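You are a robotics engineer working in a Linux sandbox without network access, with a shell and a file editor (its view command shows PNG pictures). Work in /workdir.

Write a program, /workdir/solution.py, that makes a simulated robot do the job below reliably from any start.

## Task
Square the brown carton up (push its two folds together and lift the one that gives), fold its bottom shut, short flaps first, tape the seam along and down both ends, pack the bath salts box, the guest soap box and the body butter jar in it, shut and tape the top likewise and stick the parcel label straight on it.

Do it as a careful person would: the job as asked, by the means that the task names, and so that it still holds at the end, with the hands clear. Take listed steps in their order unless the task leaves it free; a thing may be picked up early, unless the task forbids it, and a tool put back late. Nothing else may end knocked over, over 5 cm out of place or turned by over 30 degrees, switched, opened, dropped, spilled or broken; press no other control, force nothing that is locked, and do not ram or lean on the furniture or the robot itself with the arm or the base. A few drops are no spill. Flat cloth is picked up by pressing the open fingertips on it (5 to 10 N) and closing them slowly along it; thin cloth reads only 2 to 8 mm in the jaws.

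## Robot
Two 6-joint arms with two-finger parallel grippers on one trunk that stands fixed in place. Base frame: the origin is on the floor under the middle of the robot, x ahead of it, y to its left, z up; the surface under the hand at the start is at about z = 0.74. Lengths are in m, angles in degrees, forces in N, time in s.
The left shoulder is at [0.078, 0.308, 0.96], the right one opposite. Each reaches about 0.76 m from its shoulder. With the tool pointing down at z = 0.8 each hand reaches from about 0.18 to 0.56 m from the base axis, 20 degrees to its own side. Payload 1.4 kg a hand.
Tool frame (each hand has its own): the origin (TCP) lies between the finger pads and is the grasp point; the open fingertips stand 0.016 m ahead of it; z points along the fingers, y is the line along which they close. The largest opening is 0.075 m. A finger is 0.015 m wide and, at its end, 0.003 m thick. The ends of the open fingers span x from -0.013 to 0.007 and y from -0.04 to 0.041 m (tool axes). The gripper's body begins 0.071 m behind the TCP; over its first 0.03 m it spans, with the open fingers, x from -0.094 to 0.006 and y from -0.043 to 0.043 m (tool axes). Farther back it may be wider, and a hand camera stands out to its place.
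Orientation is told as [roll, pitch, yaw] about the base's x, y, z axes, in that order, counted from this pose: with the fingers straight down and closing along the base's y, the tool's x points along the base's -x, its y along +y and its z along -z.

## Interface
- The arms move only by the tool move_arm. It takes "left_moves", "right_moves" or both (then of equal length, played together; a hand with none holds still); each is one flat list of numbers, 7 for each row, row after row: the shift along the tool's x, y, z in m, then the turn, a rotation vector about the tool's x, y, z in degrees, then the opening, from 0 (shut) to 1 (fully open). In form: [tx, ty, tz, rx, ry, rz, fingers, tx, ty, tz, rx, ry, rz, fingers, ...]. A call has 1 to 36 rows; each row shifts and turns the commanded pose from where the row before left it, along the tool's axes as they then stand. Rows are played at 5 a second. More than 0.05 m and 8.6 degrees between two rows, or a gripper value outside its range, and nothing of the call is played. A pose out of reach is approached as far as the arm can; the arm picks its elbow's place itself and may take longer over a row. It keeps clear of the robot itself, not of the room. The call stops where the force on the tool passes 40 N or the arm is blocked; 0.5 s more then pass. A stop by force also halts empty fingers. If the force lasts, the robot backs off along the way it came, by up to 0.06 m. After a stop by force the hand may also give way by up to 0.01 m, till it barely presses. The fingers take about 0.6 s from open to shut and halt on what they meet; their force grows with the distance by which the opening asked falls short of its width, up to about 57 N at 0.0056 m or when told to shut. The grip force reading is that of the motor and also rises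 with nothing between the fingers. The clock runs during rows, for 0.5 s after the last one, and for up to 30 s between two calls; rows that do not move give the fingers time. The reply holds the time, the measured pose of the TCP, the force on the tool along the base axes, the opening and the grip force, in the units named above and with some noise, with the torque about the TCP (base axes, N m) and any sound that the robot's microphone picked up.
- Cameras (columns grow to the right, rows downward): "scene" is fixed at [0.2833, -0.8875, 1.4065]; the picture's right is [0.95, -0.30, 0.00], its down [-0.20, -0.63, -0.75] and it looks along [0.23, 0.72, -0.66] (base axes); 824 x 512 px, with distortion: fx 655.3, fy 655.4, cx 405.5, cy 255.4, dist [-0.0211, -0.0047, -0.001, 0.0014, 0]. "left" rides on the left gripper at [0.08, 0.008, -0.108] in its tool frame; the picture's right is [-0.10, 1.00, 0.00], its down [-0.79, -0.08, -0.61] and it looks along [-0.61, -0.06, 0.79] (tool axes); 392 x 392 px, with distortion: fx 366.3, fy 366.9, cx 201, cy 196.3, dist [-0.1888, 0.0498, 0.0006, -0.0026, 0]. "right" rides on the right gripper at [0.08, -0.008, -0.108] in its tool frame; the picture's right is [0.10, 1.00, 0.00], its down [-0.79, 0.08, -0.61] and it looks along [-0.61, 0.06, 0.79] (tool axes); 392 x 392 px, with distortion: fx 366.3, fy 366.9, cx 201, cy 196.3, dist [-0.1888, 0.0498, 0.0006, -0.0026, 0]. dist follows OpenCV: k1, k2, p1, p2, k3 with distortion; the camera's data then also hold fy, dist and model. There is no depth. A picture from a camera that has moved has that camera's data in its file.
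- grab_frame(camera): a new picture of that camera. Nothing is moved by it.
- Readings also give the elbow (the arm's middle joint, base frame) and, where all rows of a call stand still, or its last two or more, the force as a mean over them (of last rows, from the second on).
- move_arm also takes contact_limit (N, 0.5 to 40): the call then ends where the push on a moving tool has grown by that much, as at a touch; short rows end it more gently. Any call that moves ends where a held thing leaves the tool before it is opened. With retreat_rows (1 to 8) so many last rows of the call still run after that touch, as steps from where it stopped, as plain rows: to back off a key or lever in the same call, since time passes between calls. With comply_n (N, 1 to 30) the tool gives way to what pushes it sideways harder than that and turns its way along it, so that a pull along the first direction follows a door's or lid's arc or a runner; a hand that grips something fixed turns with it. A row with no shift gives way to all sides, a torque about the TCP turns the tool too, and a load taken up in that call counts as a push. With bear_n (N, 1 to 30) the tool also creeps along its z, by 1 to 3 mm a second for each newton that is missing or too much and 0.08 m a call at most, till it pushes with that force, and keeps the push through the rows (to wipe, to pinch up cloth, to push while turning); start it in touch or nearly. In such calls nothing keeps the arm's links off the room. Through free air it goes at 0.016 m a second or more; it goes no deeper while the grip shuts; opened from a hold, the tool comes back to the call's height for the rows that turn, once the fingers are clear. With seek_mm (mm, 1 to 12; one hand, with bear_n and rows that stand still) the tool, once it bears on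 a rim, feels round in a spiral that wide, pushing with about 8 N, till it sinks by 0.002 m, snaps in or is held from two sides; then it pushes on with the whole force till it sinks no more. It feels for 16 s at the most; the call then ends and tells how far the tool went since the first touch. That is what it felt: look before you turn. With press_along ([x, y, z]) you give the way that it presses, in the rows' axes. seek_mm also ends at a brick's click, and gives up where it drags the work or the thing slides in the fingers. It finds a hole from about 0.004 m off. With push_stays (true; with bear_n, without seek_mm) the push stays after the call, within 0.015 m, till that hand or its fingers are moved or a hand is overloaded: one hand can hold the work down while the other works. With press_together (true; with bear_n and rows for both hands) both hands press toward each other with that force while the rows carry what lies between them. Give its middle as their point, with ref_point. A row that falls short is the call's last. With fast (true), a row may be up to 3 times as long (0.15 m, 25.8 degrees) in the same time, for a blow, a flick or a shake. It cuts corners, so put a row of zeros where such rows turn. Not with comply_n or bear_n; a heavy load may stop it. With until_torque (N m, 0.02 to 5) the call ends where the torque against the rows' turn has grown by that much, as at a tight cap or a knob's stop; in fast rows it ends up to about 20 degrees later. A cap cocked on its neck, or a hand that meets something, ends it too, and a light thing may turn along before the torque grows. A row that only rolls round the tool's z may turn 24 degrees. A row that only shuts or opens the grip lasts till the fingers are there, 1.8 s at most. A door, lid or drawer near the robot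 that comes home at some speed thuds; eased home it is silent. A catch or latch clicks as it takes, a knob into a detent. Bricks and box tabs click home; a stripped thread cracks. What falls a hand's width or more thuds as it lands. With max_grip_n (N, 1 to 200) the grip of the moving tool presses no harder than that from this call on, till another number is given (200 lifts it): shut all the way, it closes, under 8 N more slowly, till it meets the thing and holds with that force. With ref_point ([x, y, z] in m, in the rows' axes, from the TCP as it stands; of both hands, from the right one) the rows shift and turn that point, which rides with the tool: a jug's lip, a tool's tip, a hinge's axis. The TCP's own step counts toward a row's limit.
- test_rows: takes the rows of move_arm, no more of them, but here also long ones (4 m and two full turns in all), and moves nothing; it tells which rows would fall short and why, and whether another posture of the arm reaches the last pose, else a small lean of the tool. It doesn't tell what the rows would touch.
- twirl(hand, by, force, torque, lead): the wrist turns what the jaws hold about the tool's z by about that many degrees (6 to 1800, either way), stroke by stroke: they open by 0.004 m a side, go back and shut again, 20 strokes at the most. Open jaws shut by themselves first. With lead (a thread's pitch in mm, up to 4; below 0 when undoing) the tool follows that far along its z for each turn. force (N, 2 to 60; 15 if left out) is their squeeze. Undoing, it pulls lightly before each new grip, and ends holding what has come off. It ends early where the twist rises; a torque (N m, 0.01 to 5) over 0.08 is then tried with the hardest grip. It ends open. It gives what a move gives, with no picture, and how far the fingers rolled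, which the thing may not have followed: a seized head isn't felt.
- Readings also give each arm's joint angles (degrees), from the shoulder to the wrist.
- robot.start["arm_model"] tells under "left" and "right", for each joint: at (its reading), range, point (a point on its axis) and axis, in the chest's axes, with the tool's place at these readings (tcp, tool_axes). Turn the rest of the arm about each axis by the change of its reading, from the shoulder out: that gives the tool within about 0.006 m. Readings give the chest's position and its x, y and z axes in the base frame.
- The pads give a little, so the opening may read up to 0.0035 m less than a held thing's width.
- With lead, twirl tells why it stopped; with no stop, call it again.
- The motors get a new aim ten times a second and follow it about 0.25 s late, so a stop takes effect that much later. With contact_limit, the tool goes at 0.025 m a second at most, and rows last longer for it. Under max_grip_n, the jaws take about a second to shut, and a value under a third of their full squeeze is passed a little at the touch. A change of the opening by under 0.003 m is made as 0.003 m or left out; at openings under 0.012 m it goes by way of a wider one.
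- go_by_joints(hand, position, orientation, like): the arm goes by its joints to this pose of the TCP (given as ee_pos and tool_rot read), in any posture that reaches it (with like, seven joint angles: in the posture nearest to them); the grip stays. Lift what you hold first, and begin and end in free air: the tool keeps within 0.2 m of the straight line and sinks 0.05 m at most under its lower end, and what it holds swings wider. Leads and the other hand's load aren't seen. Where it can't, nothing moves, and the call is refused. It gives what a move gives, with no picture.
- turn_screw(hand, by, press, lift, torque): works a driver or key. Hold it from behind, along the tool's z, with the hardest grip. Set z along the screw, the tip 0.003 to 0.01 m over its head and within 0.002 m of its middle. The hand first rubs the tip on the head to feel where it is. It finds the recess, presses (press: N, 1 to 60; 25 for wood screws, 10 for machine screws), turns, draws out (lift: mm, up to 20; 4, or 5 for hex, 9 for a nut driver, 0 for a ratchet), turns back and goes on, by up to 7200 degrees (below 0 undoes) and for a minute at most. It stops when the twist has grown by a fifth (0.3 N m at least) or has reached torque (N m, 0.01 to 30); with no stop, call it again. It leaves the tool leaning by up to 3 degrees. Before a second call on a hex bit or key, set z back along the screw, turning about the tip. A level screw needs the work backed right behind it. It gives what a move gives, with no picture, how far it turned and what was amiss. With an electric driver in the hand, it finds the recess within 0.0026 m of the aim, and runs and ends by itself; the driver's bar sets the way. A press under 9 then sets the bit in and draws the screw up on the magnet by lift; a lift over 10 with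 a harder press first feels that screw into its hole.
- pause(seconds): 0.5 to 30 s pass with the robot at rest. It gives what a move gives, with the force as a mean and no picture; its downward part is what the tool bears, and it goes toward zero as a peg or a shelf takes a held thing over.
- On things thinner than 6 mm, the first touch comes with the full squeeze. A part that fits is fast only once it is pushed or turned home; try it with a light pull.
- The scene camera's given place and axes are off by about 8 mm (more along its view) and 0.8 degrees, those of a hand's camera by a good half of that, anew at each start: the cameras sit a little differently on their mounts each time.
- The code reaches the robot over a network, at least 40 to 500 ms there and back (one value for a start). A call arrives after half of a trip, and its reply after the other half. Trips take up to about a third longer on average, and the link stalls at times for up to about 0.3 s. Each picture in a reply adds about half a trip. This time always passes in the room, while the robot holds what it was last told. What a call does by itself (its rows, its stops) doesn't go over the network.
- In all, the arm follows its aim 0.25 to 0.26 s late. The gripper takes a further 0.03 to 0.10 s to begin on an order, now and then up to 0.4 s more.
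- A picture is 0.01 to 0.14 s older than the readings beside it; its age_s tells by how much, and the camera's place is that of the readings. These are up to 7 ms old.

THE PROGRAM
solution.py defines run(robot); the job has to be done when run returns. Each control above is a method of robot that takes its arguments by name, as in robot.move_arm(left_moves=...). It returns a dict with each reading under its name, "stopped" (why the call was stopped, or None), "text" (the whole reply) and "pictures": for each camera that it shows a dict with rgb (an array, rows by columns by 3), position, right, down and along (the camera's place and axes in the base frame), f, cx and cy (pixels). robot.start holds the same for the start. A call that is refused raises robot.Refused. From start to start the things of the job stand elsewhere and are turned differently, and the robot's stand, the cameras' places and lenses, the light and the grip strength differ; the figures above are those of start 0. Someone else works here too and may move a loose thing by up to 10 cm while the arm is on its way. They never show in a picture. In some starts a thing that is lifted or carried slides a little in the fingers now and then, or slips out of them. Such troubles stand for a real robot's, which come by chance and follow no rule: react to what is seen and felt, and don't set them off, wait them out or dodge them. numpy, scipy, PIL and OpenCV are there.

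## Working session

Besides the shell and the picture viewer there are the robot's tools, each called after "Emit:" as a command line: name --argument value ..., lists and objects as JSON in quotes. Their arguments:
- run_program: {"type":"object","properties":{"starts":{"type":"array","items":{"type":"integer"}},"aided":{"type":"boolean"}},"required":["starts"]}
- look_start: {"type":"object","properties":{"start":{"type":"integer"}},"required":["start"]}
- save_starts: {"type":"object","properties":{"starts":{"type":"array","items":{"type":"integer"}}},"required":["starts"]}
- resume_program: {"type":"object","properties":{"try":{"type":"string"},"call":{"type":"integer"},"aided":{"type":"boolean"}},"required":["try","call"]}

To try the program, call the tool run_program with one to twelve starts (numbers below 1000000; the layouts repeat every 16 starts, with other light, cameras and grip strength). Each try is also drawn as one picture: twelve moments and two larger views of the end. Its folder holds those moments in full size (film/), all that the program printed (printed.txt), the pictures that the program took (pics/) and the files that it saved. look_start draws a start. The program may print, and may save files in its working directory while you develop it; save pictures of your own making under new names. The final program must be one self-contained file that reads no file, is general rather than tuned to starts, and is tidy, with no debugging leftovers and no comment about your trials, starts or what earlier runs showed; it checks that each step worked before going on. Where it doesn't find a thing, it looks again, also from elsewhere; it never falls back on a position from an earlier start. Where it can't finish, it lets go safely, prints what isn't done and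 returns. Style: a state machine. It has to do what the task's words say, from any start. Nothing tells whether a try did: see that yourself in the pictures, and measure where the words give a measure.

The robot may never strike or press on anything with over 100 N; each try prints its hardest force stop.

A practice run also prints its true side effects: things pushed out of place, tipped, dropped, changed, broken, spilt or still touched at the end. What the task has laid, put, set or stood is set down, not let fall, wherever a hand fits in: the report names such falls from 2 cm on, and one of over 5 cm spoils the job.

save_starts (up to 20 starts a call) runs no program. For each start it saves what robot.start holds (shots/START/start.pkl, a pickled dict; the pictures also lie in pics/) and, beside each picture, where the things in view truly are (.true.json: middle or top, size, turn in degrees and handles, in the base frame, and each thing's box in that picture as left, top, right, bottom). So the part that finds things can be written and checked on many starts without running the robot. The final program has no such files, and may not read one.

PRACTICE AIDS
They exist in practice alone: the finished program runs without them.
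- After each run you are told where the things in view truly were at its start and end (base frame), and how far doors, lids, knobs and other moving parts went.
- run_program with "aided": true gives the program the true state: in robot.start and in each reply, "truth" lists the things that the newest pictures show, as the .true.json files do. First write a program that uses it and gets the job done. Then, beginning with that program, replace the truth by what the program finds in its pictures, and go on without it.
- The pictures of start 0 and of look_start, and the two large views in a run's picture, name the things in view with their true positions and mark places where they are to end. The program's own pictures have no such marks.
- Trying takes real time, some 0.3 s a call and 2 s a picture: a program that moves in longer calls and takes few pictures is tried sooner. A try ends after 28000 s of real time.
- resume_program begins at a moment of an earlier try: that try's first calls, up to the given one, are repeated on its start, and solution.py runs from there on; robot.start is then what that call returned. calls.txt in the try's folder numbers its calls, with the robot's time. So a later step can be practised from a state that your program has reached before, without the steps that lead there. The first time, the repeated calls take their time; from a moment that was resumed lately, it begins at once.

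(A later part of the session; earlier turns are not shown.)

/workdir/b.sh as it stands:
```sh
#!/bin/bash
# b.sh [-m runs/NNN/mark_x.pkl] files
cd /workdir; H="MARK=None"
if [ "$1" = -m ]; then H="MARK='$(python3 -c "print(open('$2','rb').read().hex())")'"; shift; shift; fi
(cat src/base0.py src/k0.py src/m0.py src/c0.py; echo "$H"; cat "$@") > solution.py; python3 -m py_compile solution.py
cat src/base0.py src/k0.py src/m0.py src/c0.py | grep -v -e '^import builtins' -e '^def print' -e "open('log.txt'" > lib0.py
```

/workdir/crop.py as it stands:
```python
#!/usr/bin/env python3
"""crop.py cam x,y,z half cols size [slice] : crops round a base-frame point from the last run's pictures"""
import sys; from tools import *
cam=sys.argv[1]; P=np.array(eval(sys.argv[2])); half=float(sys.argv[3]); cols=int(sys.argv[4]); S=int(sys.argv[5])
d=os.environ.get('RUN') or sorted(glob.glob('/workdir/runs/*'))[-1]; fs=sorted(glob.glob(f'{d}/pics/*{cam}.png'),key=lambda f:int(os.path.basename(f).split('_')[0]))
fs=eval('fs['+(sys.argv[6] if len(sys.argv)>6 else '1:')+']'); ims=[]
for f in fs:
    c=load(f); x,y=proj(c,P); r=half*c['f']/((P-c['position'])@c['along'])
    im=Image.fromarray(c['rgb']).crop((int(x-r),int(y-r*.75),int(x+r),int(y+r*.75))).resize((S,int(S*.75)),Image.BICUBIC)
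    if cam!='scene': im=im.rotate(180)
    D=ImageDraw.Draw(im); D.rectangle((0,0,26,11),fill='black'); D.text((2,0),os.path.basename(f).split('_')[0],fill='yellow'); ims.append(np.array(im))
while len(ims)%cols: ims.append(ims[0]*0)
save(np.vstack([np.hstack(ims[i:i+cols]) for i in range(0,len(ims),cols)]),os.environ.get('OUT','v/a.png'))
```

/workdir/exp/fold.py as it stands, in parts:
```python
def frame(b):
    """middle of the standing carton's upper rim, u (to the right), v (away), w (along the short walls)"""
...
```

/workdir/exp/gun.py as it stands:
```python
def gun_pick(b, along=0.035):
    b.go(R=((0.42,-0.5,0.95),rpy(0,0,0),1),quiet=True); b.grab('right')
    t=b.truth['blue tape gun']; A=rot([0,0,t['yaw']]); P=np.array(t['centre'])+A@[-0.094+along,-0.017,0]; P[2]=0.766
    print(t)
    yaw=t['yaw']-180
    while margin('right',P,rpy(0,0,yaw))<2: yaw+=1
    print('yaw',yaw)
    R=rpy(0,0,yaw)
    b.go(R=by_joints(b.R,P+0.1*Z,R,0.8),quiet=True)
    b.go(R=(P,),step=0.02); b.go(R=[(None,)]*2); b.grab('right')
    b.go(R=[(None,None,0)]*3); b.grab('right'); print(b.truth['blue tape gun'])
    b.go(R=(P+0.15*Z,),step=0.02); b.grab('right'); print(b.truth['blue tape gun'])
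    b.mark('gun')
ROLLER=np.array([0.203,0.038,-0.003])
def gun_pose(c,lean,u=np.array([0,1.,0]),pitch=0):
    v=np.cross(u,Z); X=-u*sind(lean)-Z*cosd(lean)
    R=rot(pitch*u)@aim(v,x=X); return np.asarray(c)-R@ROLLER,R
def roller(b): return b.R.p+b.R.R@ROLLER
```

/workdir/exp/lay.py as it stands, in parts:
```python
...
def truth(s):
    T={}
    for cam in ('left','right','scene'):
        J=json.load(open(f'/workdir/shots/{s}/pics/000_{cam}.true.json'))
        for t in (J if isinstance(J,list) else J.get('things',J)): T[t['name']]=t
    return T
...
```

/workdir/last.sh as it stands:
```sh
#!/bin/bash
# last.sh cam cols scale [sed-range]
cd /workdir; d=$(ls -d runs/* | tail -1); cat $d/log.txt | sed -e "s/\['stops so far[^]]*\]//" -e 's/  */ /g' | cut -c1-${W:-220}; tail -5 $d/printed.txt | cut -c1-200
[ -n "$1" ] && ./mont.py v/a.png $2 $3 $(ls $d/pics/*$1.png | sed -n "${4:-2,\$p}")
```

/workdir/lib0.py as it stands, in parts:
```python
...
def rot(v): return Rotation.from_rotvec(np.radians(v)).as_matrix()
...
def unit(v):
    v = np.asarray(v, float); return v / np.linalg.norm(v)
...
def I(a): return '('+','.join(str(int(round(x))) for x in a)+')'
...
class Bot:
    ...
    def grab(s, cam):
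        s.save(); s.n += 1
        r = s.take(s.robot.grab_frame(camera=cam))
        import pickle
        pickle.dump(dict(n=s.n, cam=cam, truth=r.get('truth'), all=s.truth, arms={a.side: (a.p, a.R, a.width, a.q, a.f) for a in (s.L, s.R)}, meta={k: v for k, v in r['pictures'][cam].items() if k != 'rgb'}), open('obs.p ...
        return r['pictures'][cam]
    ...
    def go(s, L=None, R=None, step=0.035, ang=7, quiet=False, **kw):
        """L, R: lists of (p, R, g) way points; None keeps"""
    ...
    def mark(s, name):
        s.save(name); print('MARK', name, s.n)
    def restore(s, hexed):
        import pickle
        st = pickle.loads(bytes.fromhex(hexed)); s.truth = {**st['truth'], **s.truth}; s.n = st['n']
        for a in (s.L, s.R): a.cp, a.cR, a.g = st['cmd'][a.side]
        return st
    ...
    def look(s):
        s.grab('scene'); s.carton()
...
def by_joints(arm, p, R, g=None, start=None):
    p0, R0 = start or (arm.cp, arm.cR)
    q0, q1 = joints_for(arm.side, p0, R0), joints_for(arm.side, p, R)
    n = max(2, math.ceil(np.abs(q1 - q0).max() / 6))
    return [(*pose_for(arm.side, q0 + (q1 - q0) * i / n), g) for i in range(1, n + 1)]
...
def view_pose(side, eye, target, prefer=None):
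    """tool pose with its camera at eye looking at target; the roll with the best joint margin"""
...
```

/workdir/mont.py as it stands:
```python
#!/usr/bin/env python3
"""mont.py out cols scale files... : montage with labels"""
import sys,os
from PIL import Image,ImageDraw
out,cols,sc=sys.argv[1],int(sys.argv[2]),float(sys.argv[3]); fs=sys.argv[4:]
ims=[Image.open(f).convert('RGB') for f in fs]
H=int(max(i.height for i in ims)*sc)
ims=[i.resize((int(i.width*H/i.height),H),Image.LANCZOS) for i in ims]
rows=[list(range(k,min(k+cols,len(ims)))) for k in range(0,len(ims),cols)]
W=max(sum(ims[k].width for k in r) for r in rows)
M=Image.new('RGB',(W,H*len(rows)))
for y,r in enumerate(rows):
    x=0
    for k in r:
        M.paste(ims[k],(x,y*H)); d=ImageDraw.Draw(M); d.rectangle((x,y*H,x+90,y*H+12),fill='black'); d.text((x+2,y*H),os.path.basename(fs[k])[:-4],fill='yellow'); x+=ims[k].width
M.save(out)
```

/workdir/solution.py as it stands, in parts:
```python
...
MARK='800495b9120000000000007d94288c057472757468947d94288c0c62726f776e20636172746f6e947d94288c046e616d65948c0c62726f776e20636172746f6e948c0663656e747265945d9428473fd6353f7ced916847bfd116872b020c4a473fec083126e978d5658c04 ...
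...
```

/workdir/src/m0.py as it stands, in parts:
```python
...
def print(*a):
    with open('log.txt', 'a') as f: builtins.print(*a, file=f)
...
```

```bash
cd /workdir; W=500 ./last.sh; d=$(ls -d runs/* | tail -1); ./mont.py v/a.png 3 0.8 $(ls $d/pics/*left.png) $(ls $d/pics/*right.png | tail -3) $(ls $d/pics/*scene.png | tail -1)
```

```text
 carton (347,-267,876) -94.0 90 bbf=81 btf=-2 bw=89 fbf=90 ftf=3 lbf=90 ltf=1 lw=91 rbf=90 rw=91
frame (432,-271,926) [-0.0698 -0.9976 0. ] [ 0.9986 -0.0523 0. ]
(96,28,-8) (97,22,8)
#113 t131.5 L p(434,-236,966) e(14,-15,28) eR(-5,-6,-1) f(-6,6,6) w49 
 carton (348,-267,876) -94.0 90 bbf=82 btf=-2 bw=89 fbf=85 ftf=3 lbf=89 ltf=1 lw=91 rbf=90 rw=91
[{'name': 'brown carton', 'centre': [0.348, -0.267, 0.876], 'size': [0.24, 0.101, 0.004], 'yaw': -94.0, 'tilt': 90, 'foot_top_z': [0.826, 0.927]}, {'name': 'bath salts box', 'centre': [0.54, 0.1, 0.763], 'size': [0.12, 0.052, 0.038], 'yaw': -90.0, 'tilt': 0, 'foot_top_z': [0.744, 0.782]}]
{'name': 'blue tape gun', 'centre': [0.541, -0.57, 0.769], 'size': [0.307, 0.125, 0.058], 'yaw': 0.0, 'tilt': 0, 'foot_top_z': [0.74, 0.798], 'handles': [[0.447, -0.587, 0.769]]}
yaw -154.0
#119 t140.3 R p(481,-584,769) e(-1,2,3) eR(1,0,0) f(-1,1,2) w60 
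#120 t141.3 R p(483,-586,769) e(1,1,3) eR(0,0,0) f(0,1,2) w60 
 !! near right {'fin-handle': -11}
#122 t143.1 R p(484,-588,769) e(2,-1,3) eR(0,-1,0) f(1,0,3) w22 
{'name': 'blue tape gun', 'centre': [0.528, -0.547, 0.769], 'size': [0.307, 0.125, 0.058], 'yaw': 27.0, 'tilt': 0, 'foot_top_z': [0.74, 0.798], 'handles': [[0.453, -0.605, 0.769]]}
 !! margin right -1
 !! near right {'fin-handle': -13}
#124 t145.4 R p(480,-591,906) e(-2,-4,-10) eR(-1,1,0) f(-3,2,-7) w22 
{'name': 'blue tape gun', 'centre': [0.521, -0.548, 0.9], 'size': [0.307, 0.125, 0.058], 'yaw': 27.0, 'tilt': 3, 'foot_top_z': [0.863, 0.938], 'handles': [[0.446, -0.606, 0.905]]}
MARK gun 125
#126 t152.4 R p(412,-590,1116) e(0,-2,-15) eR(3,2,-1) f(4,-5,-3) w22 
[ 0.0006 -0.0003 0.0107] [-1.9932 -2.0395 0.3827] R p(413,-588,1100) e(0,0,-12) eR(1,2,0) f(-1,1,-3) w22 (420,-443,954)
 carton (349,-267,876) -94.0 90 bbf=85 btf=-1 bw=89 fbf=86 ftf=2 lbf=90 ltf=1 lw=91 rbf=90 rw=91
{'name': 'blue tape gun', 'centre': [0.41, -0.572, 1.045], 'size': [0.307, 0.125, 0.058], 'yaw': 82.0, 'tilt': 92, 'foot_top_z': [0.881, 1.209], 'handles': [[0.404, -0.608, 1.133]]}
MARK armed 130
```

View /workdir/v/a.png

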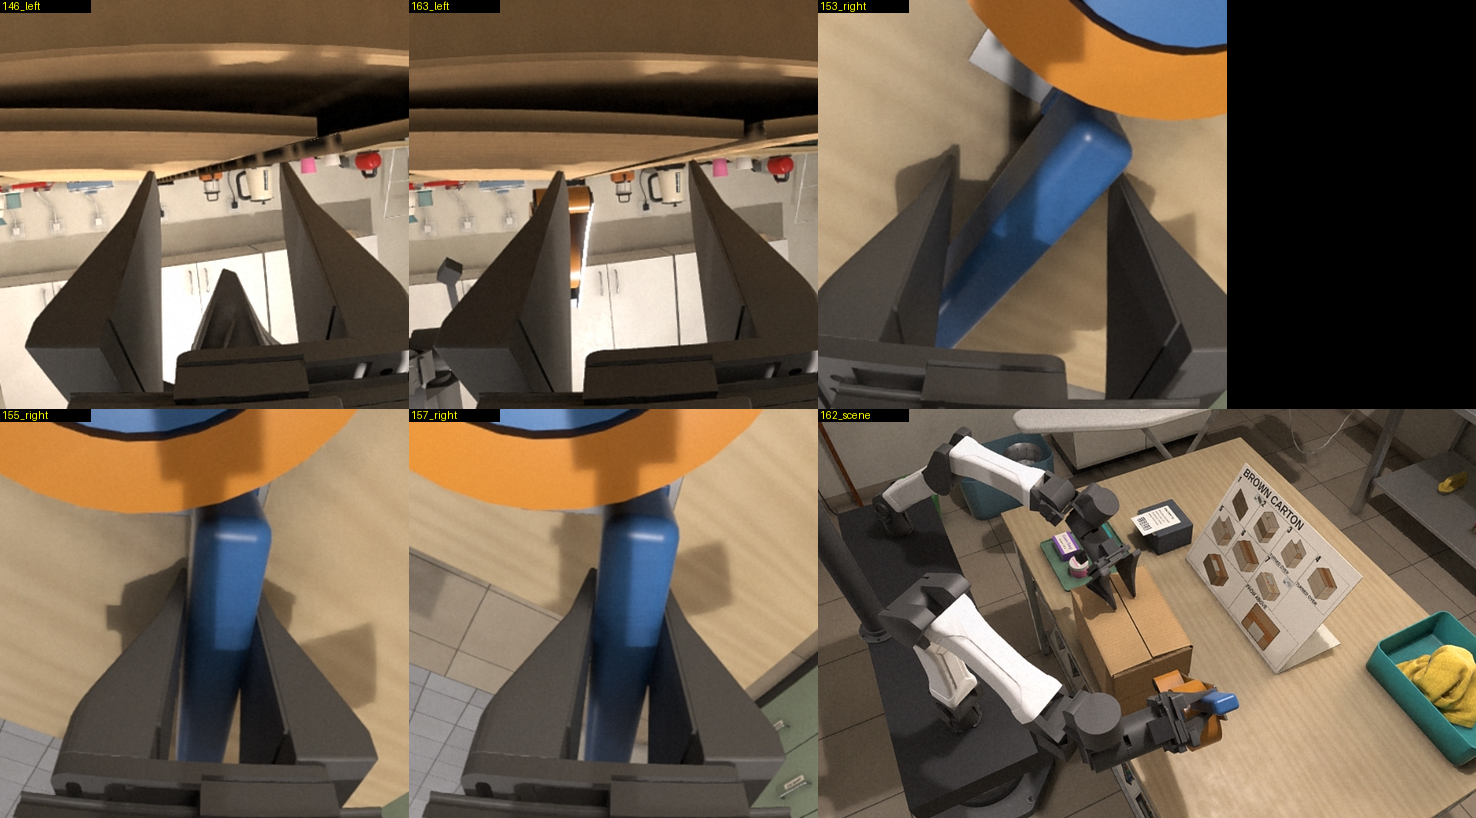

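```bash
cd /workdir; cat >> exp/gun.py <<'E'
def true_roller(b):
    t=b.truth['blue tape gun']; c=np.array(t['centre']); d=unit(c-t['handles'][0]); n=-b.R.R[:,2]; n=unit(n-d*(d@n))
    X=rot(-10.25*n)@d; return c+0.144*X-0.055*np.cross(n,X)
E
cat > exp/tp2.py <<'E'
def run(robot):
    b=Bot(robot); b.restore(MARK); b.look()
    m,u,v,w=frame(b); m=m+0.003*Z+0.002*v; print('frame',I(m*1000),u,w)
    dp=np.array([0,0,0.010]); dR=rot([-1,-2,0])
    def G(a,z,l):
        p,R=gun_pose(m+a*u+z*Z,l,-u); return (p+dp,dR@R)
    A=np.column_stack([u,v,Z])
    def show():
        b.look(); m1=frame(b)[0]+0.003*Z; print('    roller',I((roller(b)-m1)@A*1000),I((true_roller(b)-m1)@A*1000),b.R.tq,[n for n in b.last['truth'] if 'tape' in n['name'] and 'gun' not in n['name']])
    b.go(L=(b.L.cp-0.012*Z,),quiet=True)
    b.go(R=G(.16,-.045,-40)); show()
    b.go(R=G(.11,-.045,-40),step=0.01); show()
    b.mark('wall')
    b.go(R=G(.11,-.015,-38),step=0.008); show()
    b.go(R=[G(.115,.0,-35),G(.11,.006,-30)],step=0.008); show()
    b.go(R=[G(.09,.002,-28),G(.06,.002,-25)],step=0.008); show()
    b.go(R=G(.02,.002,-25),step=0.008); show()
    b.mark('half'); b.grab('left')
E
./b.sh -m runs/056_start5/mark_armed.pkl exp/fold.py exp/gun.py exp/tp2.py
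```

```text
(no output)
```

Emit:
resume_program --try "056_start5" --call 130 --aided true

```text
start 5: the program ran to its end; ended at 166 s after 15 calls; force stops 0; side effects: pc carton back bottom is still touched; pc carton front bottom is still touched; pc gun is still touched; picture: runs/057_start5/film.png
truly, at the start (base frame, m): brown carton middle [0.511, -0.173, 0.742], turned -94.0 degrees; bath salts box middle [0.54, 0.1, 0.763], turned -90.0 degrees; brown carton inside top [0.466, -0.17, 0.828], turned -94.0 degrees; guest soap box middle [0.445, 0.142, 0.759], turned -90.0 degrees; body butter jar middle [0.445, 0.045, 0.764], turned -90.0 degrees; parcel label middle [0.684, 0.07, 0.815], turned -90.0 degrees; brown carton left bottom flap middle [0.424, -0.132, 0.749], turned to 0.0 degrees (shut 90.0, open 0.0); brown carton front bottom flap middle [0.417, -0.166, 0.742], turned to 0.0 degrees (shut 90.0, open 0.0); brown carton back bottom flap middle [0.406, -0.336, 0.752], turned to 0.0 degrees (shut 90.0, open 0.0); brown carton left wall middle [0.513, -0.138, 0.749], turned to 2.0 degrees (shut 90.0, open 0.0); brown carton right bottom flap middle [0.408, -0.371, 0.745], turned to -0.0 degrees (shut 90.0, open 0.0); brown carton back wall middle [0.5, -0.342, 0.752], turned to 178.0 degrees (shut 90.0, open 0.0); brown carton right wall middle [0.497, -0.377, 0.745], turned to 2.0 degrees (shut 90.0, open 0.0); brown carton left top flap middle [0.603, -0.144, 0.749], turned to 0.0 degrees (shut 90.0, open 0.0); brown carton front top flap middle [0.605, -0.179, 0.742], turned to 0.0 degrees (shut 90.0, open 0.0); toiletries tray middle [0.49, 0.1, 0.745], turned -90.0 degrees
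truly, at the end (base frame, m): brown carton middle [0.35, -0.267, 0.876], turned -94.0 degrees; bath salts box middle [0.54, 0.1, 0.763], turned -90.0 degrees; guest soap box middle [0.445, 0.142, 0.759], turned -90.0 degrees; body butter jar middle [0.446, 0.051, 0.764], turned -90.0 degrees; parcel label middle [0.684, 0.07, 0.815], turned -90.0 degrees; brown carton left bottom flap middle [0.442, -0.193, 0.923], turned to 90.0 degrees (shut 90.0, open 0.0); brown carton back bottom flap middle [0.48, -0.272, 0.927], turned to 90.3 degrees (shut 90.0, open 0.0); brown carton front bottom flap middle [0.393, -0.27, 0.927], turned to 90.3 degrees (shut 90.0, open 0.0); blue tape gun middle [0.425, -0.403, 1.049], turned 79.0 degrees; brown carton left wall middle [0.445, -0.15, 0.876], turned to 90.9 degrees (shut 90.0, open 0.0); brown carton back wall middle [0.523, -0.275, 0.876], turned to 89.1 degrees (shut 90.0, open 0.0); brown carton right bottom flap middle [0.431, -0.35, 0.923], turned to 90.0 degrees (shut 90.0, open 0.0); brown carton right wall middle [0.429, -0.393, 0.876], turned to 90.9 degrees (shut 90.0, open 0.0); brown carton front top flap middle [0.351, -0.267, 0.783], turned to 1.3 degrees (shut 90.0, open 0.0); brown carton back top flap middle [0.524, -0.275, 0.783], turned to -0.4 degrees (shut 90.0, open 0.0); brown carton right top flap middle [0.429, -0.393, 0.787], turned to -0.4 degrees (shut 90.0, open 0.0)
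truly, parts that move: brown carton left bottom flap turns from 90 (shut) to 0 (open) degrees: 0 at the start, 0 to 90 on the way, 90 at the end; brown carton front bottom flap turns from 90 (shut) to 0 (open) degrees: 0 at the start, 0 to 90.3 on the way, 90.3 at the end; brown carton back bottom flap turns from 90 (shut) to 0 (open) degrees: 0 at the start, 0 to 90.3 on the way, 90.3 at the end; brown carton left wall turns from 90 (shut) to 0 (open) degrees: 2 at the start, 2 to 91 on the way, 90.9 at the end; brown carton right bottom flap turns from 90 (shut) to 0 (open) degrees: -0 at the start, -0 to 90 on the way, 90 at the end; brown carton back wall turns from 90 (shut) to 0 (open) degrees: 178 at the start, 89 to 178 on the way, 89.1 at the end; brown carton right wall turns from 90 (shut) to 0 (open) degrees: 2 at the start, 2 to 91 on the way, 90.9 at the end; brown carton left top flap turns from 90 (shut) to 0 (open) degrees: 0 at the start, 0 to 0.6 on the way, 0.6 at the end
```

```bash
cd /workdir; W=300 ./last.sh; ./crop.py scene 0.43,-0.35,0.93 0.18 3 450 -6:
```

```text
 carton (349,-267,876) -94.0 90 bbf=85 btf=-1 bw=89 fbf=86 ftf=2 lbf=90 ltf=1 lw=91 rbf=90 rw=91
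frame (436,-272,930) [-0.0698 -0.9976 0. ] [ 0.9985 -0.0541 0. ]
#133 t156.6 R p(416,-588,1011) e(-1,3,-15) eR(2,3,0) f(-1,-1,0) w22 
 carton (349,-267,876) -94.0 90 bbf=90 btf=-1 bw=89 fbf=90 ftf=2 lbf=90 ltf=1 lw=91 rbf=90 rw=91
 roller (155,-1,-48) (163,4,-51) [-0.07 0.07 0.06] []
#135 t158.3 R p(420,-548,1015) e(0,-7,-11) eR(-1,1,-1) f(2,-7,-5) w22 heard: rip
 carton (349,-267,876) -94.0 90 bbf=90 btf=-1 bw=89 fbf=90 ftf=2 lbf=90 ltf=1 lw=91 rbf=90 rw=91
 roller (122,7,-52) (131,12,-53) [-0.36 0.15 0.11] []
MARK wall 136
#137 t159.9 R p(421,-542,1053) e(1,-5,-8) eR(-2,1,-1) f(-1,-3,-8) w22 
 carton (350,-267,876) -94.0 90 bbf=90 btf=-1 bw=89 fbf=90 ftf=2 lbf=90 ltf=1 lw=91 rbf=90 rw=91
 roller (122,9,-21) (130,12,-21) [-0.44 -0.01 0.06] []
#139 t162.0 R p(423,-518,1093) e(1,-3,-10) eR(0,1,0) f(-2,-2,-8) w22 heard: rip
 carton (350,-267,876) -94.0 90 bbf=90 btf=-1 bw=89 fbf=90 ftf=2 lbf=90 ltf=1 lw=91 rbf=90 rw=91
 roller (115,6,4) (124,8,4) [-0.2 -0.05 0.06] []
#141 t164.5 R p(427,-449,1103) e(1,3,-7) eR(2,1,1) f(4,-4,-2) w22 
 carton (350,-267,876) -94.0 90 bbf=90 btf=-1 bw=89 fbf=90 ftf=1 lbf=90 ltf=1 lw=91 rbf=90 rw=91
 roller (54,2,8) (62,7,10) [ 0.12 -0.06 0.06] []
#143 t166.2 R p(430,-410,1102) e(1,2,-7) eR(2,2,1) f(4,-2,0) w22 
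 carton (350,-267,876) -94.0 90 bbf=90 bw=89 fbf=90 ftf=1 lbf=90 ltf=1 lw=91 rbf=90 rw=91
 roller (16,2,7) (23,5,10) [ 0.14 -0.09 0.05] []
MARK half 144
```

View /workdir/v/a.png

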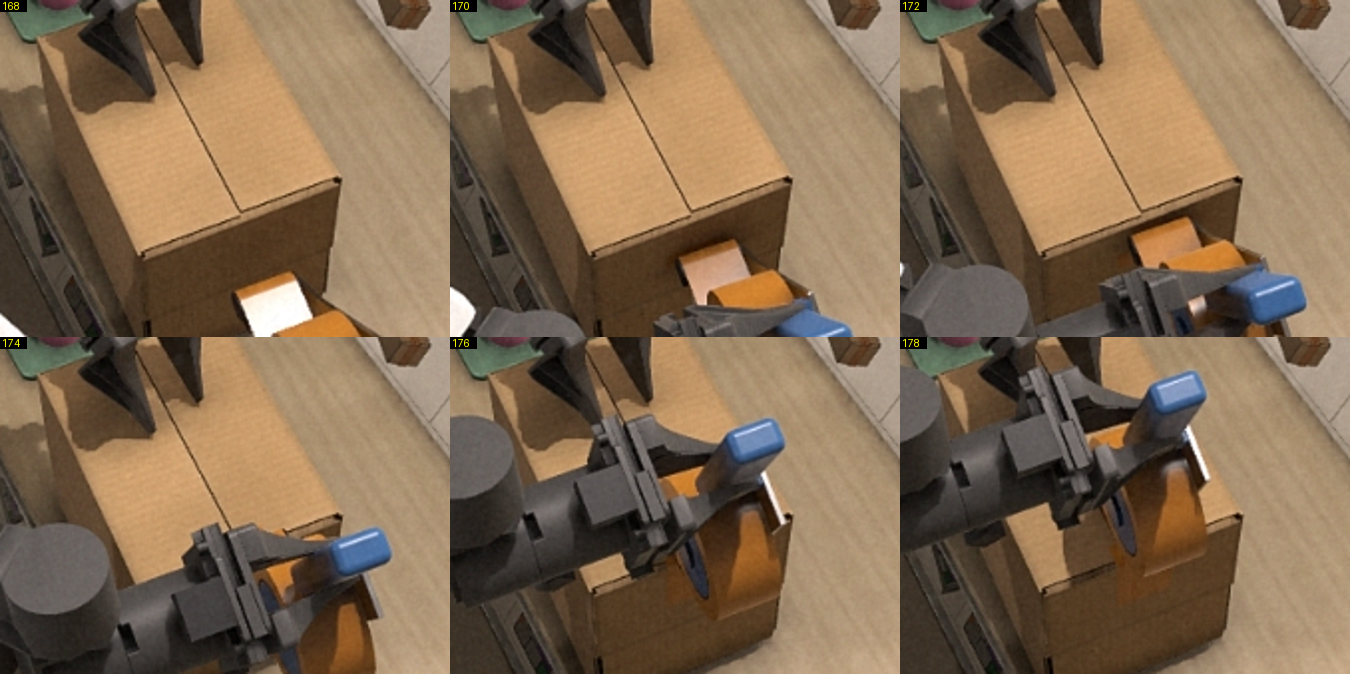

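```bash
cd /workdir
cat > exp/tp3.py <<'E'
def run(robot):
    b=Bot(robot); b.restore(MARK); b.look()
    m,u,v,w=frame(b); m=m+0.003*Z-0.003*v; print('frame',I(m*1000),u,w)
    dp=np.array([0,0,0.010]); dR=rot([-1,-2,0])
    def G(a,z,l):
        p,R=gun_pose(m+a*u+z*Z,l,-u); return (p+dp,dR@R)
    A=np.column_stack([u,v,Z])
    def show():
        b.look(); b.grab('left'); m1=frame(b)[0]+0.003*Z; print('    roller',I((roller(b)-m1)@A*1000),I((true_roller(b)-m1)@A*1000),b.R.tq)
    pl,Rl=view_pose('left',m-0.3*u+0.03*Z+0.1*v,m-0.12*u-0.0*Z,b.L.cR)
    b.go(L=[(b.L.cp+0.05*Z,),(b.L.cp+0.07*Z-0.1*u,)],quiet=True); b.go(L=by_joints(b.L,pl,Rl,1)); show()
    b.go(R=G(-.05,.0,-15),step=0.01); show()
    b.go(R=G(-.11,.0,5),step=0.01); show()
    b.mark('edge')
    b.go(R=[G(-.128,.0,20),G(-.136,-.012,35)],step=0.008); show()
    b.go(R=[G(-.134,-.03,50),G(-.132,-.055,58)],step=0.008); show()
    b.mark('down')
    b.go(R=[G(-.14,-.055,45),G(-.15,-.05,30)],step=0.008); show()
    b.go(R=[G(-.16,-.045,15)],step=0.008); show()
    b.go(R=[G(-.19,.03,15)],step=0.015); show()
E
./b.sh -m runs/057_start5/mark_half.pkl exp/fold.py exp/gun.py exp/tp3.py
```

```text
(no output)
```

Emit:
resume_program --try "057_start5" --call 144 --aided true

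```text
start 5: the program ran to its end; ended at 188 s after 26 calls; force stops 0; side effects: pc gun is still touched; picture: runs/058_start5/film.png
truly, at the start (base frame, m): brown carton middle [0.511, -0.173, 0.742], turned -94.0 degrees; bath salts box middle [0.54, 0.1, 0.763], turned -90.0 degrees; brown carton inside top [0.466, -0.17, 0.828], turned -94.0 degrees; guest soap box middle [0.445, 0.142, 0.759], turned -90.0 degrees; body butter jar middle [0.445, 0.045, 0.764], turned -90.0 degrees; parcel label middle [0.684, 0.07, 0.815], turned -90.0 degrees; brown carton left bottom flap middle [0.424, -0.132, 0.749], turned to 0.0 degrees (shut 90.0, open 0.0); brown carton front bottom flap middle [0.417, -0.166, 0.742], turned to 0.0 degrees (shut 90.0, open 0.0); brown carton back bottom flap middle [0.406, -0.336, 0.752], turned to 0.0 degrees (shut 90.0, open 0.0); brown carton left wall middle [0.513, -0.138, 0.749], turned to 2.0 degrees (shut 90.0, open 0.0); brown carton right bottom flap middle [0.408, -0.371, 0.745], turned to -0.0 degrees (shut 90.0, open 0.0); brown carton back wall middle [0.5, -0.342, 0.752], turned to 178.0 degrees (shut 90.0, open 0.0); brown carton right wall middle [0.497, -0.377, 0.745], turned to 2.0 degrees (shut 90.0, open 0.0); brown carton left top flap middle [0.603, -0.144, 0.749], turned to 0.0 degrees (shut 90.0, open 0.0); brown carton front top flap middle [0.605, -0.179, 0.742], turned to 0.0 degrees (shut 90.0, open 0.0); toiletries tray middle [0.49, 0.1, 0.745], turned -90.0 degrees
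truly, at the end (base frame, m): brown carton middle [0.348, -0.284, 0.876], turned -94.0 degrees; bath salts box middle [0.54, 0.1, 0.763], turned -90.0 degrees; brown carton inside top [0.434, -0.29, 0.921], turned -94.0 degrees; guest soap box middle [0.445, 0.142, 0.759], turned -90.0 degrees; body butter jar middle [0.446, 0.051, 0.764], turned -90.0 degrees; parcel label middle [0.684, 0.07, 0.815], turned -90.0 degrees; blue tape gun middle [0.433, -0.111, 1.126], turned -89.0 degrees; brown carton left wall middle [0.442, -0.167, 0.876], turned to 90.9 degrees (shut 90.0, open 0.0); brown carton left bottom flap middle [0.44, -0.21, 0.923], turned to 89.7 degrees (shut 90.0, open 0.0); brown carton left top flap middle [0.442, -0.167, 0.787], turned to 0.6 degrees (shut 90.0, open 0.0); brown carton back bottom flap middle [0.478, -0.289, 0.927], turned to 89.9 degrees (shut 90.0, open 0.0); brown carton back wall middle [0.521, -0.292, 0.876], turned to 89.1 degrees (shut 90.0, open 0.0); brown carton front bottom flap middle [0.391, -0.287, 0.927], turned to 90.0 degrees (shut 90.0, open 0.0); brown carton back top flap middle [0.522, -0.292, 0.783], turned to -0.3 degrees (shut 90.0, open 0.0); toiletries tray middle [0.49, 0.1, 0.745], turned -90.0 degrees; brown carton front top flap middle [0.349, -0.284, 0.783], turned to 1.2 degrees (shut 90.0, open 0.0)
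truly, parts that move: brown carton left bottom flap turns from 90 (shut) to 0 (open) degrees: 0 at the start, 0 to 90 on the way, 89.7 at the end; brown carton front bottom flap turns from 90 (shut) to 0 (open) degrees: 0 at the start, 0 to 90.3 on the way, 90 at the end; brown carton back bottom flap turns from 90 (shut) to 0 (open) degrees: 0 at the start, 0 to 90.3 on the way, 89.9 at the end; brown carton left wall turns from 90 (shut) to 0 (open) degrees: 2 at the start, 2 to 90.9 on the way, 90.9 at the end; brown carton right bottom flap turns from 90 (shut) to 0 (open) degrees: -0 at the start, -0 to 90 on the way, 89.7 at the end; brown carton back wall turns from 90 (shut) to 0 (open) degrees: 178 at the start, 89.1 to 178 on the way, 89.1 at the end; brown carton right wall turns from 90 (shut) to 0 (open) degrees: 2 at the start, 2 to 90.9 on the way, 90.9 at the end; brown carton left top flap turns from 90 (shut) to 0 (open) degrees: 0 at the start, 0 to 0.6 on the way, 0.6 at the end
```

```bash
cd /workdir; W=300 ./last.sh left 4 0.9 '1,$p'
```

```text
 carton (350,-267,876) -94.0 90 bbf=90 bw=89 fbf=90 ftf=1 lbf=90 ltf=1 lw=91 rbf=90 rw=91
frame (432,-271,930) [-0.0698 -0.9976 0. ] [ 0.9985 -0.0541 0. ]
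#147 t171.0 L p(483,-92,938) e(2,-1,0) eR(0,0,1) f(-8,4,-2) w75 
 carton (350,-267,876) -94.0 90 bbf=90 bw=89 fbf=90 ftf=1 lbf=90 ltf=1 lw=91 rbf=90 rw=91
 roller (16,2,7) (22,5,11) [ 0.17 -0.01 0.09]
#150 t174.0 R p(434,-307,1118) e(1,4,-8) eR(2,1,1) f(2,0,-4) w22 heard: snap
 carton (350,-267,876) -94.0 90 bbf=90 bw=89 fbf=90 ftf=1 lbf=90 ltf=1 lw=91 rbf=90 rw=91
 roller (-57,-1,4) (-52,0,10) [ 0.34 -0.06 0.04]
#153 t177.7 R p(442,-180,1137) e(1,2,-8) eR(1,1,0) f(-4,-2,-5) w22 heard: rip
 carton (350,-267,876) -94.0 90 bbf=90 bw=89 fbf=90 ftf=1 lbf=90 ltf=1 lw=91 rbf=90 rw=91
 roller (-111,0,2) (-109,-3,9) [ 0.26 -0.03 0.05]
MARK edge 155
#156 t181.8 R p(450,-67,1109) e(-1,-16,-6) eR(2,2,-1) f(-4,-5,-5) w22 right hand out of reach, approached as far as the arm can: row 17 (row 17: the arm would meet the other arm; short by 0.007 m and 2.0 degrees)
 carton (348,-284,876) -94.0 90 bbf=90 bw=89 fbf=90 ftf=1 lbf=90 ltf=1 lw=91 rbf=90 rw=91
 roller (-142,-2,-10) (-142,-10,-6) [0.21 0.05 0. ]
#159 t182.8 R p(450,-67,1110) e(-5,-79,85) eR(25,0,0) f(-3,-4,-4) w22 right hand out of reach, approached as far as the arm can: row 1 (row 1: the arm would meet the other arm; short by 0.007 m and 2.0 degrees)
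 carton (348,-284,876) -94.0 90 bbf=90 bw=89 fbf=90 ftf=1 lbf=90 ltf=1 lw=91 rbf=90 rw=91
 roller (-142,-2,-10) (-142,-10,-6) [ 0.22 0.09 -0.02]
MARK down 161
#162 t183.8 R p(450,-68,1110) e(0,-14,25) eR(-2,2,-1) f(-4,-3,-3) w22 right hand out of reach, approached as far as the arm can: row 1 (row 1: the arm would meet the other arm; short by 0.008 m and 1.0 degrees)
 carton (348,-284,876) -94.0 90 bbf=90 bw=89 fbf=90 ftf=1 lbf=90 ltf=1 lw=91 rbf=90 rw=91
 roller (-141,-2,-10) (-142,-10,-6) [ 0.15 0.04 -0.03]
#165 t185.3 R p(448,-96,1098) e(0,0,-2) eR(-2,1,0) f(1,4,-2) w22 
 carton (348,-284,876) -94.0 90 bbf=90 bw=89 fbf=90 ftf=1 lbf=90 ltf=1 lw=91 rbf=90 rw=91
 roller (-167,4,-36) (-168,-3,-31) [ 0.04 0.26 -0.19]
#168 t187.3 R p(448,-76,1172) e(-1,-9,-4) eR(-3,1,-2) f(-6,-7,-10) w22 heard: snap
 carton (348,-284,876) -94.0 90 bbf=90 bw=89 fbf=90 ftf=1 lbf=90 ltf=1 lw=91 rbf=90 rw=91
 roller (-185,2,38) (-183,-8,43) [ 0.08 0.04 -0.11]
```

View /workdir/v/a.png

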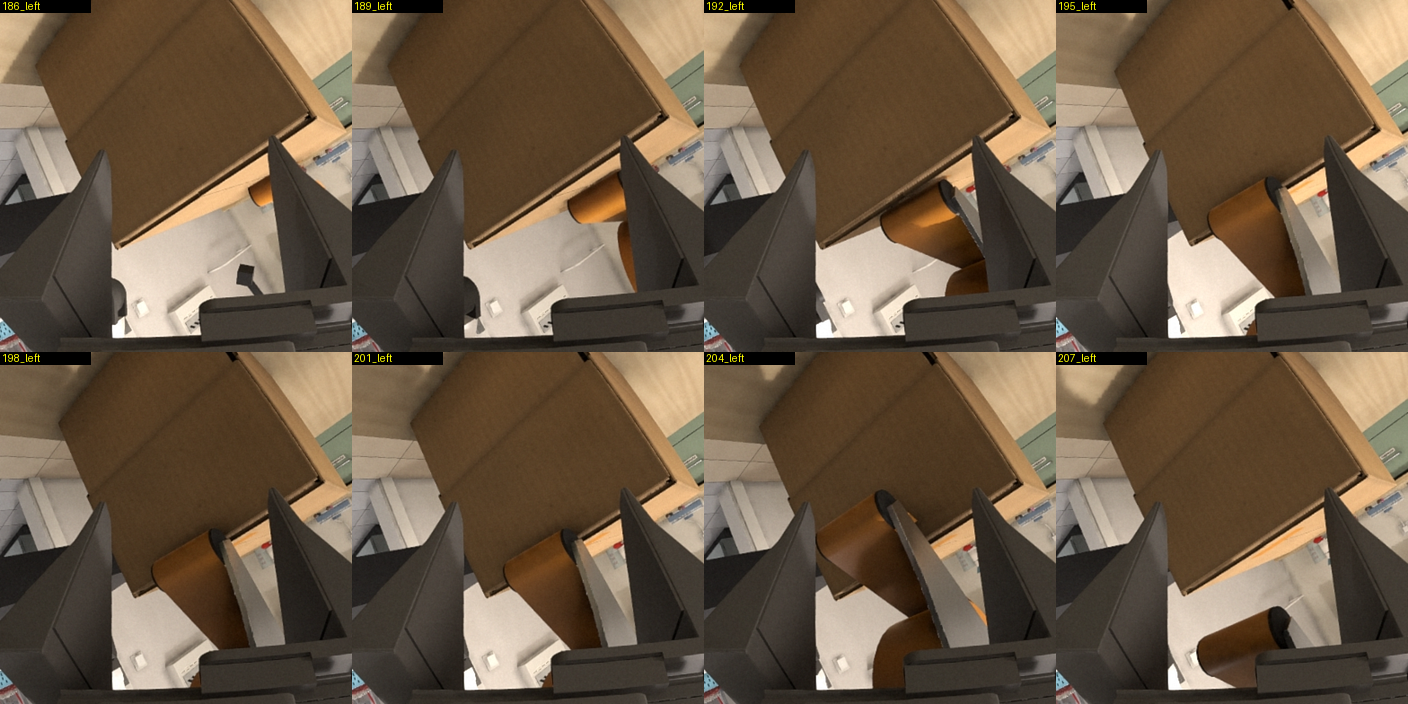

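```bash
cd /workdir; ./crop.py scene 0.43,-0.27,0.93 0.17 3 460 '1::' ; python3 -c "
from PIL import Image
im=Image.open('v/a.png'); print(im.size)"
```

```text
(1380, 1035)
```

View /workdir/v/a.png

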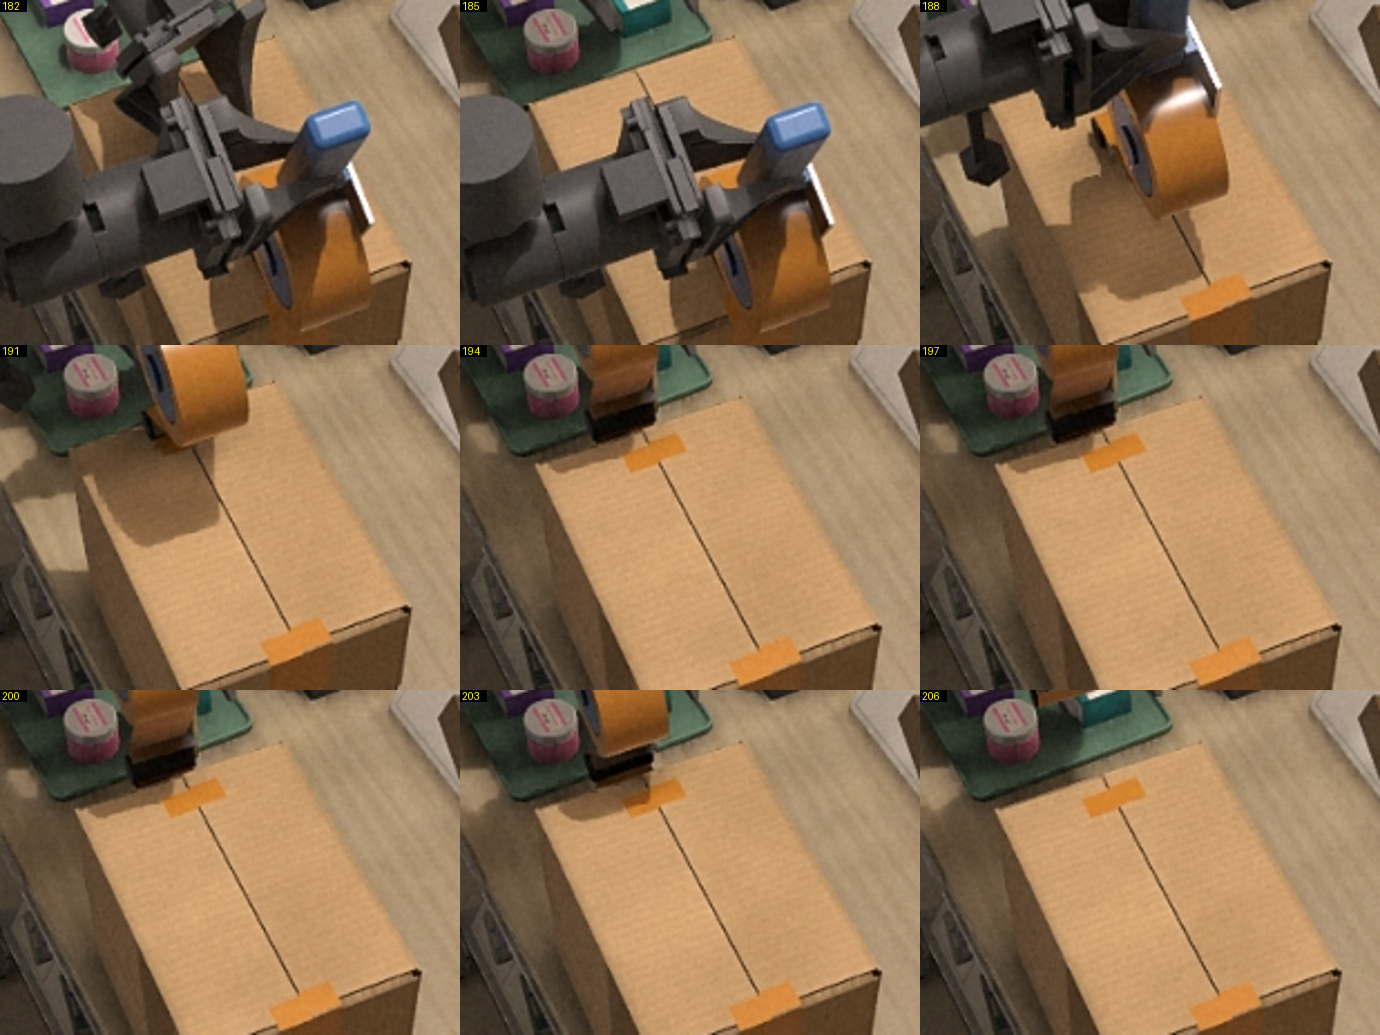

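```bash
cd /workdir; cat > exp/tp4.py <<'E'
def run(robot):
    b=Bot(robot); b.restore(MARK); b.look()
    m,u,v,w=frame(b); m=m+0.003*Z-0.003*v; print('frame',I(m*1000),u,w)
    dp=np.array([0,0,0.010]); dR=rot([-1,-2,0])
    def G(a,z,l):
        p,R=gun_pose(m+a*u+z*Z,l,-u); return (p+dp,dR@R)
    A=np.column_stack([u,v,Z])
    def show():
        b.grab('scene'); m1=frame(b)[0]+0.003*Z; print('    roller',I((roller(b)-m1)@A*1000),I((true_roller(b)-m1)@A*1000),b.R.tq)
    b.go(L=[(b.L.cp+0.05*Z,),(b.L.cp+0.07*Z-0.1*u,),(b.L.cp+0.07*Z-0.3*u-0.1*v,)],quiet=True)
    for a0,a1,l,z in ((.075,.05,-25,-.012),(.02,-.005,20,.004),(-.04,-.065,20,-.01),(-.09,-.11,-33,-.02)):
        b.go(R=[(b.R.cp+0.035*Z,),G(a0,.035,l)]); 
        b.go(R=G(a0,z,l),step=0.01); show()
        b.go(R=G(a1,z,l),step=0.005); show()
    b.go(R=[(b.R.cp+0.035*Z,),G(-.2,.05,10)]); b.look()
E
./b.sh -m runs/057_start5/mark_half.pkl exp/fold.py exp/gun.py exp/tp4.py
```

```text
(no output)
```

Emit:
resume_program --try "057_start5" --call 144 --aided true

```text
start 5: the program ran to its end; ended at 192 s after 24 calls; force stops 0; side effects: pc gun is still touched; picture: runs/059_start5/film.png
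truly, at the start (base frame, m): brown carton middle [0.511, -0.173, 0.742], turned -94.0 degrees; bath salts box middle [0.54, 0.1, 0.763], turned -90.0 degrees; brown carton inside top [0.466, -0.17, 0.828], turned -94.0 degrees; guest soap box middle [0.445, 0.142, 0.759], turned -90.0 degrees; body butter jar middle [0.445, 0.045, 0.764], turned -90.0 degrees; parcel label middle [0.684, 0.07, 0.815], turned -90.0 degrees; brown carton left bottom flap middle [0.424, -0.132, 0.749], turned to 0.0 degrees (shut 90.0, open 0.0); brown carton front bottom flap middle [0.417, -0.166, 0.742], turned to 0.0 degrees (shut 90.0, open 0.0); brown carton back bottom flap middle [0.406, -0.336, 0.752], turned to 0.0 degrees (shut 90.0, open 0.0); brown carton left wall middle [0.513, -0.138, 0.749], turned to 2.0 degrees (shut 90.0, open 0.0); brown carton right bottom flap middle [0.408, -0.371, 0.745], turned to -0.0 degrees (shut 90.0, open 0.0); brown carton back wall middle [0.5, -0.342, 0.752], turned to 178.0 degrees (shut 90.0, open 0.0); brown carton right wall middle [0.497, -0.377, 0.745], turned to 2.0 degrees (shut 90.0, open 0.0); brown carton left top flap middle [0.603, -0.144, 0.749], turned to 0.0 degrees (shut 90.0, open 0.0); brown carton front top flap middle [0.605, -0.179, 0.742], turned to 0.0 degrees (shut 90.0, open 0.0); toiletries tray middle [0.49, 0.1, 0.745], turned -90.0 degrees
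truly, at the end (base frame, m): brown carton middle [0.351, -0.267, 0.876], turned -94.0 degrees; bath salts box middle [0.54, 0.1, 0.763], turned -90.0 degrees; brown carton inside top [0.438, -0.273, 0.921], turned -94.0 degrees; guest soap box middle [0.445, 0.142, 0.759], turned -90.0 degrees; body butter jar middle [0.446, 0.051, 0.764], turned -90.0 degrees; parcel label middle [0.684, 0.07, 0.815], turned -90.0 degrees; blue tape gun middle [0.438, -0.098, 1.136], turned -81.0 degrees; brown carton left wall middle [0.446, -0.15, 0.876], turned to 90.9 degrees (shut 90.0, open 0.0); toiletries tray middle [0.49, 0.1, 0.745], turned -90.0 degrees; brown carton left bottom flap middle [0.444, -0.193, 0.923], turned to 89.7 degrees (shut 90.0, open 0.0); brown carton front bottom flap middle [0.394, -0.27, 0.927], turned to 90.0 degrees (shut 90.0, open 0.0); brown carton back bottom flap middle [0.482, -0.273, 0.927], turned to 89.8 degrees (shut 90.0, open 0.0); brown carton back wall middle [0.525, -0.275, 0.876], turned to 89.1 degrees (shut 90.0, open 0.0); brown carton right bottom flap middle [0.432, -0.35, 0.923], turned to 89.7 degrees (shut 90.0, open 0.0); brown carton front top flap middle [0.351, -0.267, 0.783], turned to 0.5 degrees (shut 90.0, open 0.0); label feeder middle [0.71, 0.07, 0.777], turned -90.0 degrees
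truly, parts that move: brown carton left bottom flap turns from 90 (shut) to 0 (open) degrees: 0 at the start, 0 to 90 on the way, 89.7 at the end; brown carton front bottom flap turns from 90 (shut) to 0 (open) degrees: 0 at the start, 0 to 90.3 on the way, 90 at the end; brown carton back bottom flap turns from 90 (shut) to 0 (open) degrees: 0 at the start, 0 to 90.3 on the way, 89.8 at the end; brown carton left wall turns from 90 (shut) to 0 (open) degrees: 2 at the start, 2 to 90.9 on the way, 90.9 at the end; brown carton right bottom flap turns from 90 (shut) to 0 (open) degrees: -0 at the start, -0 to 90 on the way, 89.7 at the end; brown carton back wall turns from 90 (shut) to 0 (open) degrees: 178 at the start, 89.1 to 178 on the way, 89.1 at the end; brown carton right wall turns from 90 (shut) to 0 (open) degrees: 2 at the start, 2 to 90.9 on the way, 90.9 at the end; brown carton left top flap turns from 90 (shut) to 0 (open) degrees: 0 at the start, 0 to 0 on the way, 0 at the end
```

```bash
cd /workdir; W=300 ./last.sh; ./crop.py scene 0.43,-0.27,0.93 0.17 2 460 '-2:'
```

```text
 carton (350,-267,876) -94.0 90 bbf=90 bw=89 fbf=90 ftf=1 lbf=90 ltf=1 lw=91 rbf=90 rw=91
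frame (432,-271,930) [-0.0698 -0.9976 0. ] [ 0.9985 -0.0541 0. ]
#147 t170.5 R p(419,-469,1127) e(-2,-3,-16) eR(2,3,-2) f(-3,3,-8) w22 
#148 t172.1 R p(422,-463,1097) e(1,4,2) eR(4,0,0) f(-2,-1,6) w22 heard: rip
 roller (61,1,7) (69,4,11) [0.8 0.21 0.09]
#150 t173.7 R p(425,-439,1100) e(2,2,4) eR(3,-1,0) f(4,-4,2) w22 heard: rip
 roller (41,6,7) (49,9,11) [ 0.5 -0.05 0.06]
#152 t176.0 R p(436,-251,1161) e(0,7,-18) eR(2,4,2) f(-3,-1,-8) w22 
#153 t177.3 R p(436,-256,1132) e(0,2,-15) eR(0,3,0) f(4,0,0) w22 
 roller (20,-9,0) (24,-12,7) [0.17 0.15 0.03]
#155 t179.2 R p(439,-230,1132) e(1,3,-15) eR(0,3,0) f(-4,-4,-6) w22 
 roller (-4,-6,0) (-1,-9,7) [0.13 0.13 0.05]
#157 t180.5 R p(441,-195,1162) e(1,3,-16) eR(0,3,1) f(-3,-2,-9) w22 
#158 t182.0 R p(441,-198,1132) e(1,0,-1) eR(0,1,0) f(-1,-1,3) w22 heard: snap, rip
 roller (-37,2,0) (-37,-1,9) [-0.04 0.18 0.04]
#160 t183.7 R p(443,-173,1133) e(2,0,-1) eR(0,0,0) f(-2,-4,-1) w22 heard: rip
 roller (-61,5,0) (-58,0,9) [-0.18 0.17 0.05]
#162 t186.2 R p(426,-329,1099) e(-5,-5,-25) eR(-2,6,-2) f(0,0,-1) w22 
#163 t187.9 R p(433,-321,1076) e(2,3,7) eR(4,-1,0) f(0,-1,4) w22 heard: rip
 roller (-100,6,5) (-97,10,13) [0.67 0.16 0.05]
#165 t189.6 R p(435,-301,1075) e(3,3,6) eR(4,-1,0) f(2,-1,3) w22 heard: rip
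 roller (-121,7,4) (-118,10,12) [0.7 0.17 0.07]
#167 t192.2 R p(451,-71,1186) e(3,3,-10) eR(0,1,1) f(-4,-4,-8) w22 heard: snap
 carton (351,-267,876) -94.0 90 bbf=90 bw=89 fbf=90 lbf=90 ltf=1 lw=91 rbf=90 rw=91
```

View /workdir/v/a.png

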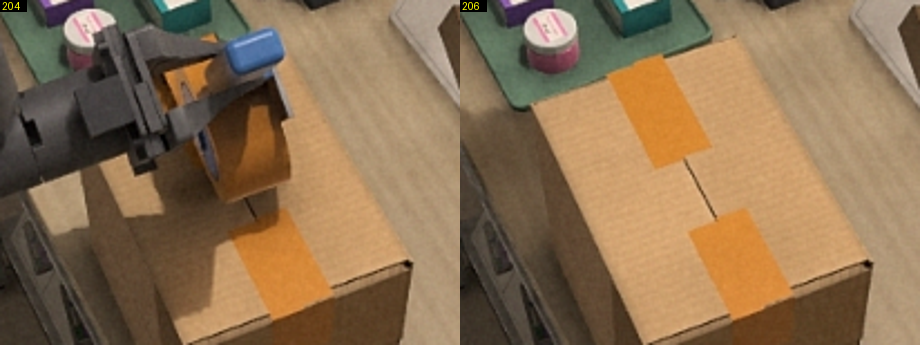

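```bash
cd /workdir
cat > exp/tp5.py <<'E'
def run(robot):
    b=Bot(robot); b.restore(MARK); b.look()
    m,u,v,w=frame(b); m=m+0.003*Z-0.003*v; print('frame',I(m*1000),u,w)
    dp=np.array([0,0,0.010]); dR=rot([-1,-2,0])
    def G(a,z,l):
        p,R=gun_pose(m+a*u+z*Z,l,-u); return (p+dp,dR@R)
    A=np.column_stack([u,v,Z])
    def show():
        b.grab('scene'); m1=frame(b)[0]+0.003*Z; t=b.truth['blue tape gun']; d=unit(np.array(t['centre'])-t['handles'][0]); print('    roller',I((roller(b)-m1)@A*1000),I((true_roller(b)-m1)@A*1000),b.R.tq,'lean',round(math.degrees(math.acos(-d[2]))+10.25))
    b.go(L=(b.L.cp-0.012*Z,),quiet=True)
    for l in (-78,-68,-58,-48):
        b.go(R=[(b.R.cp+0.035*Z,),G(.085,.05,l)],quiet=True); 
        b.go(R=G(.085,-.005,l),step=0.01); show(); b.grab('left')
E
./b.sh -m runs/056_start5/mark_armed.pkl exp/fold.py exp/gun.py exp/tp5.py
```

```text
(no output)
```

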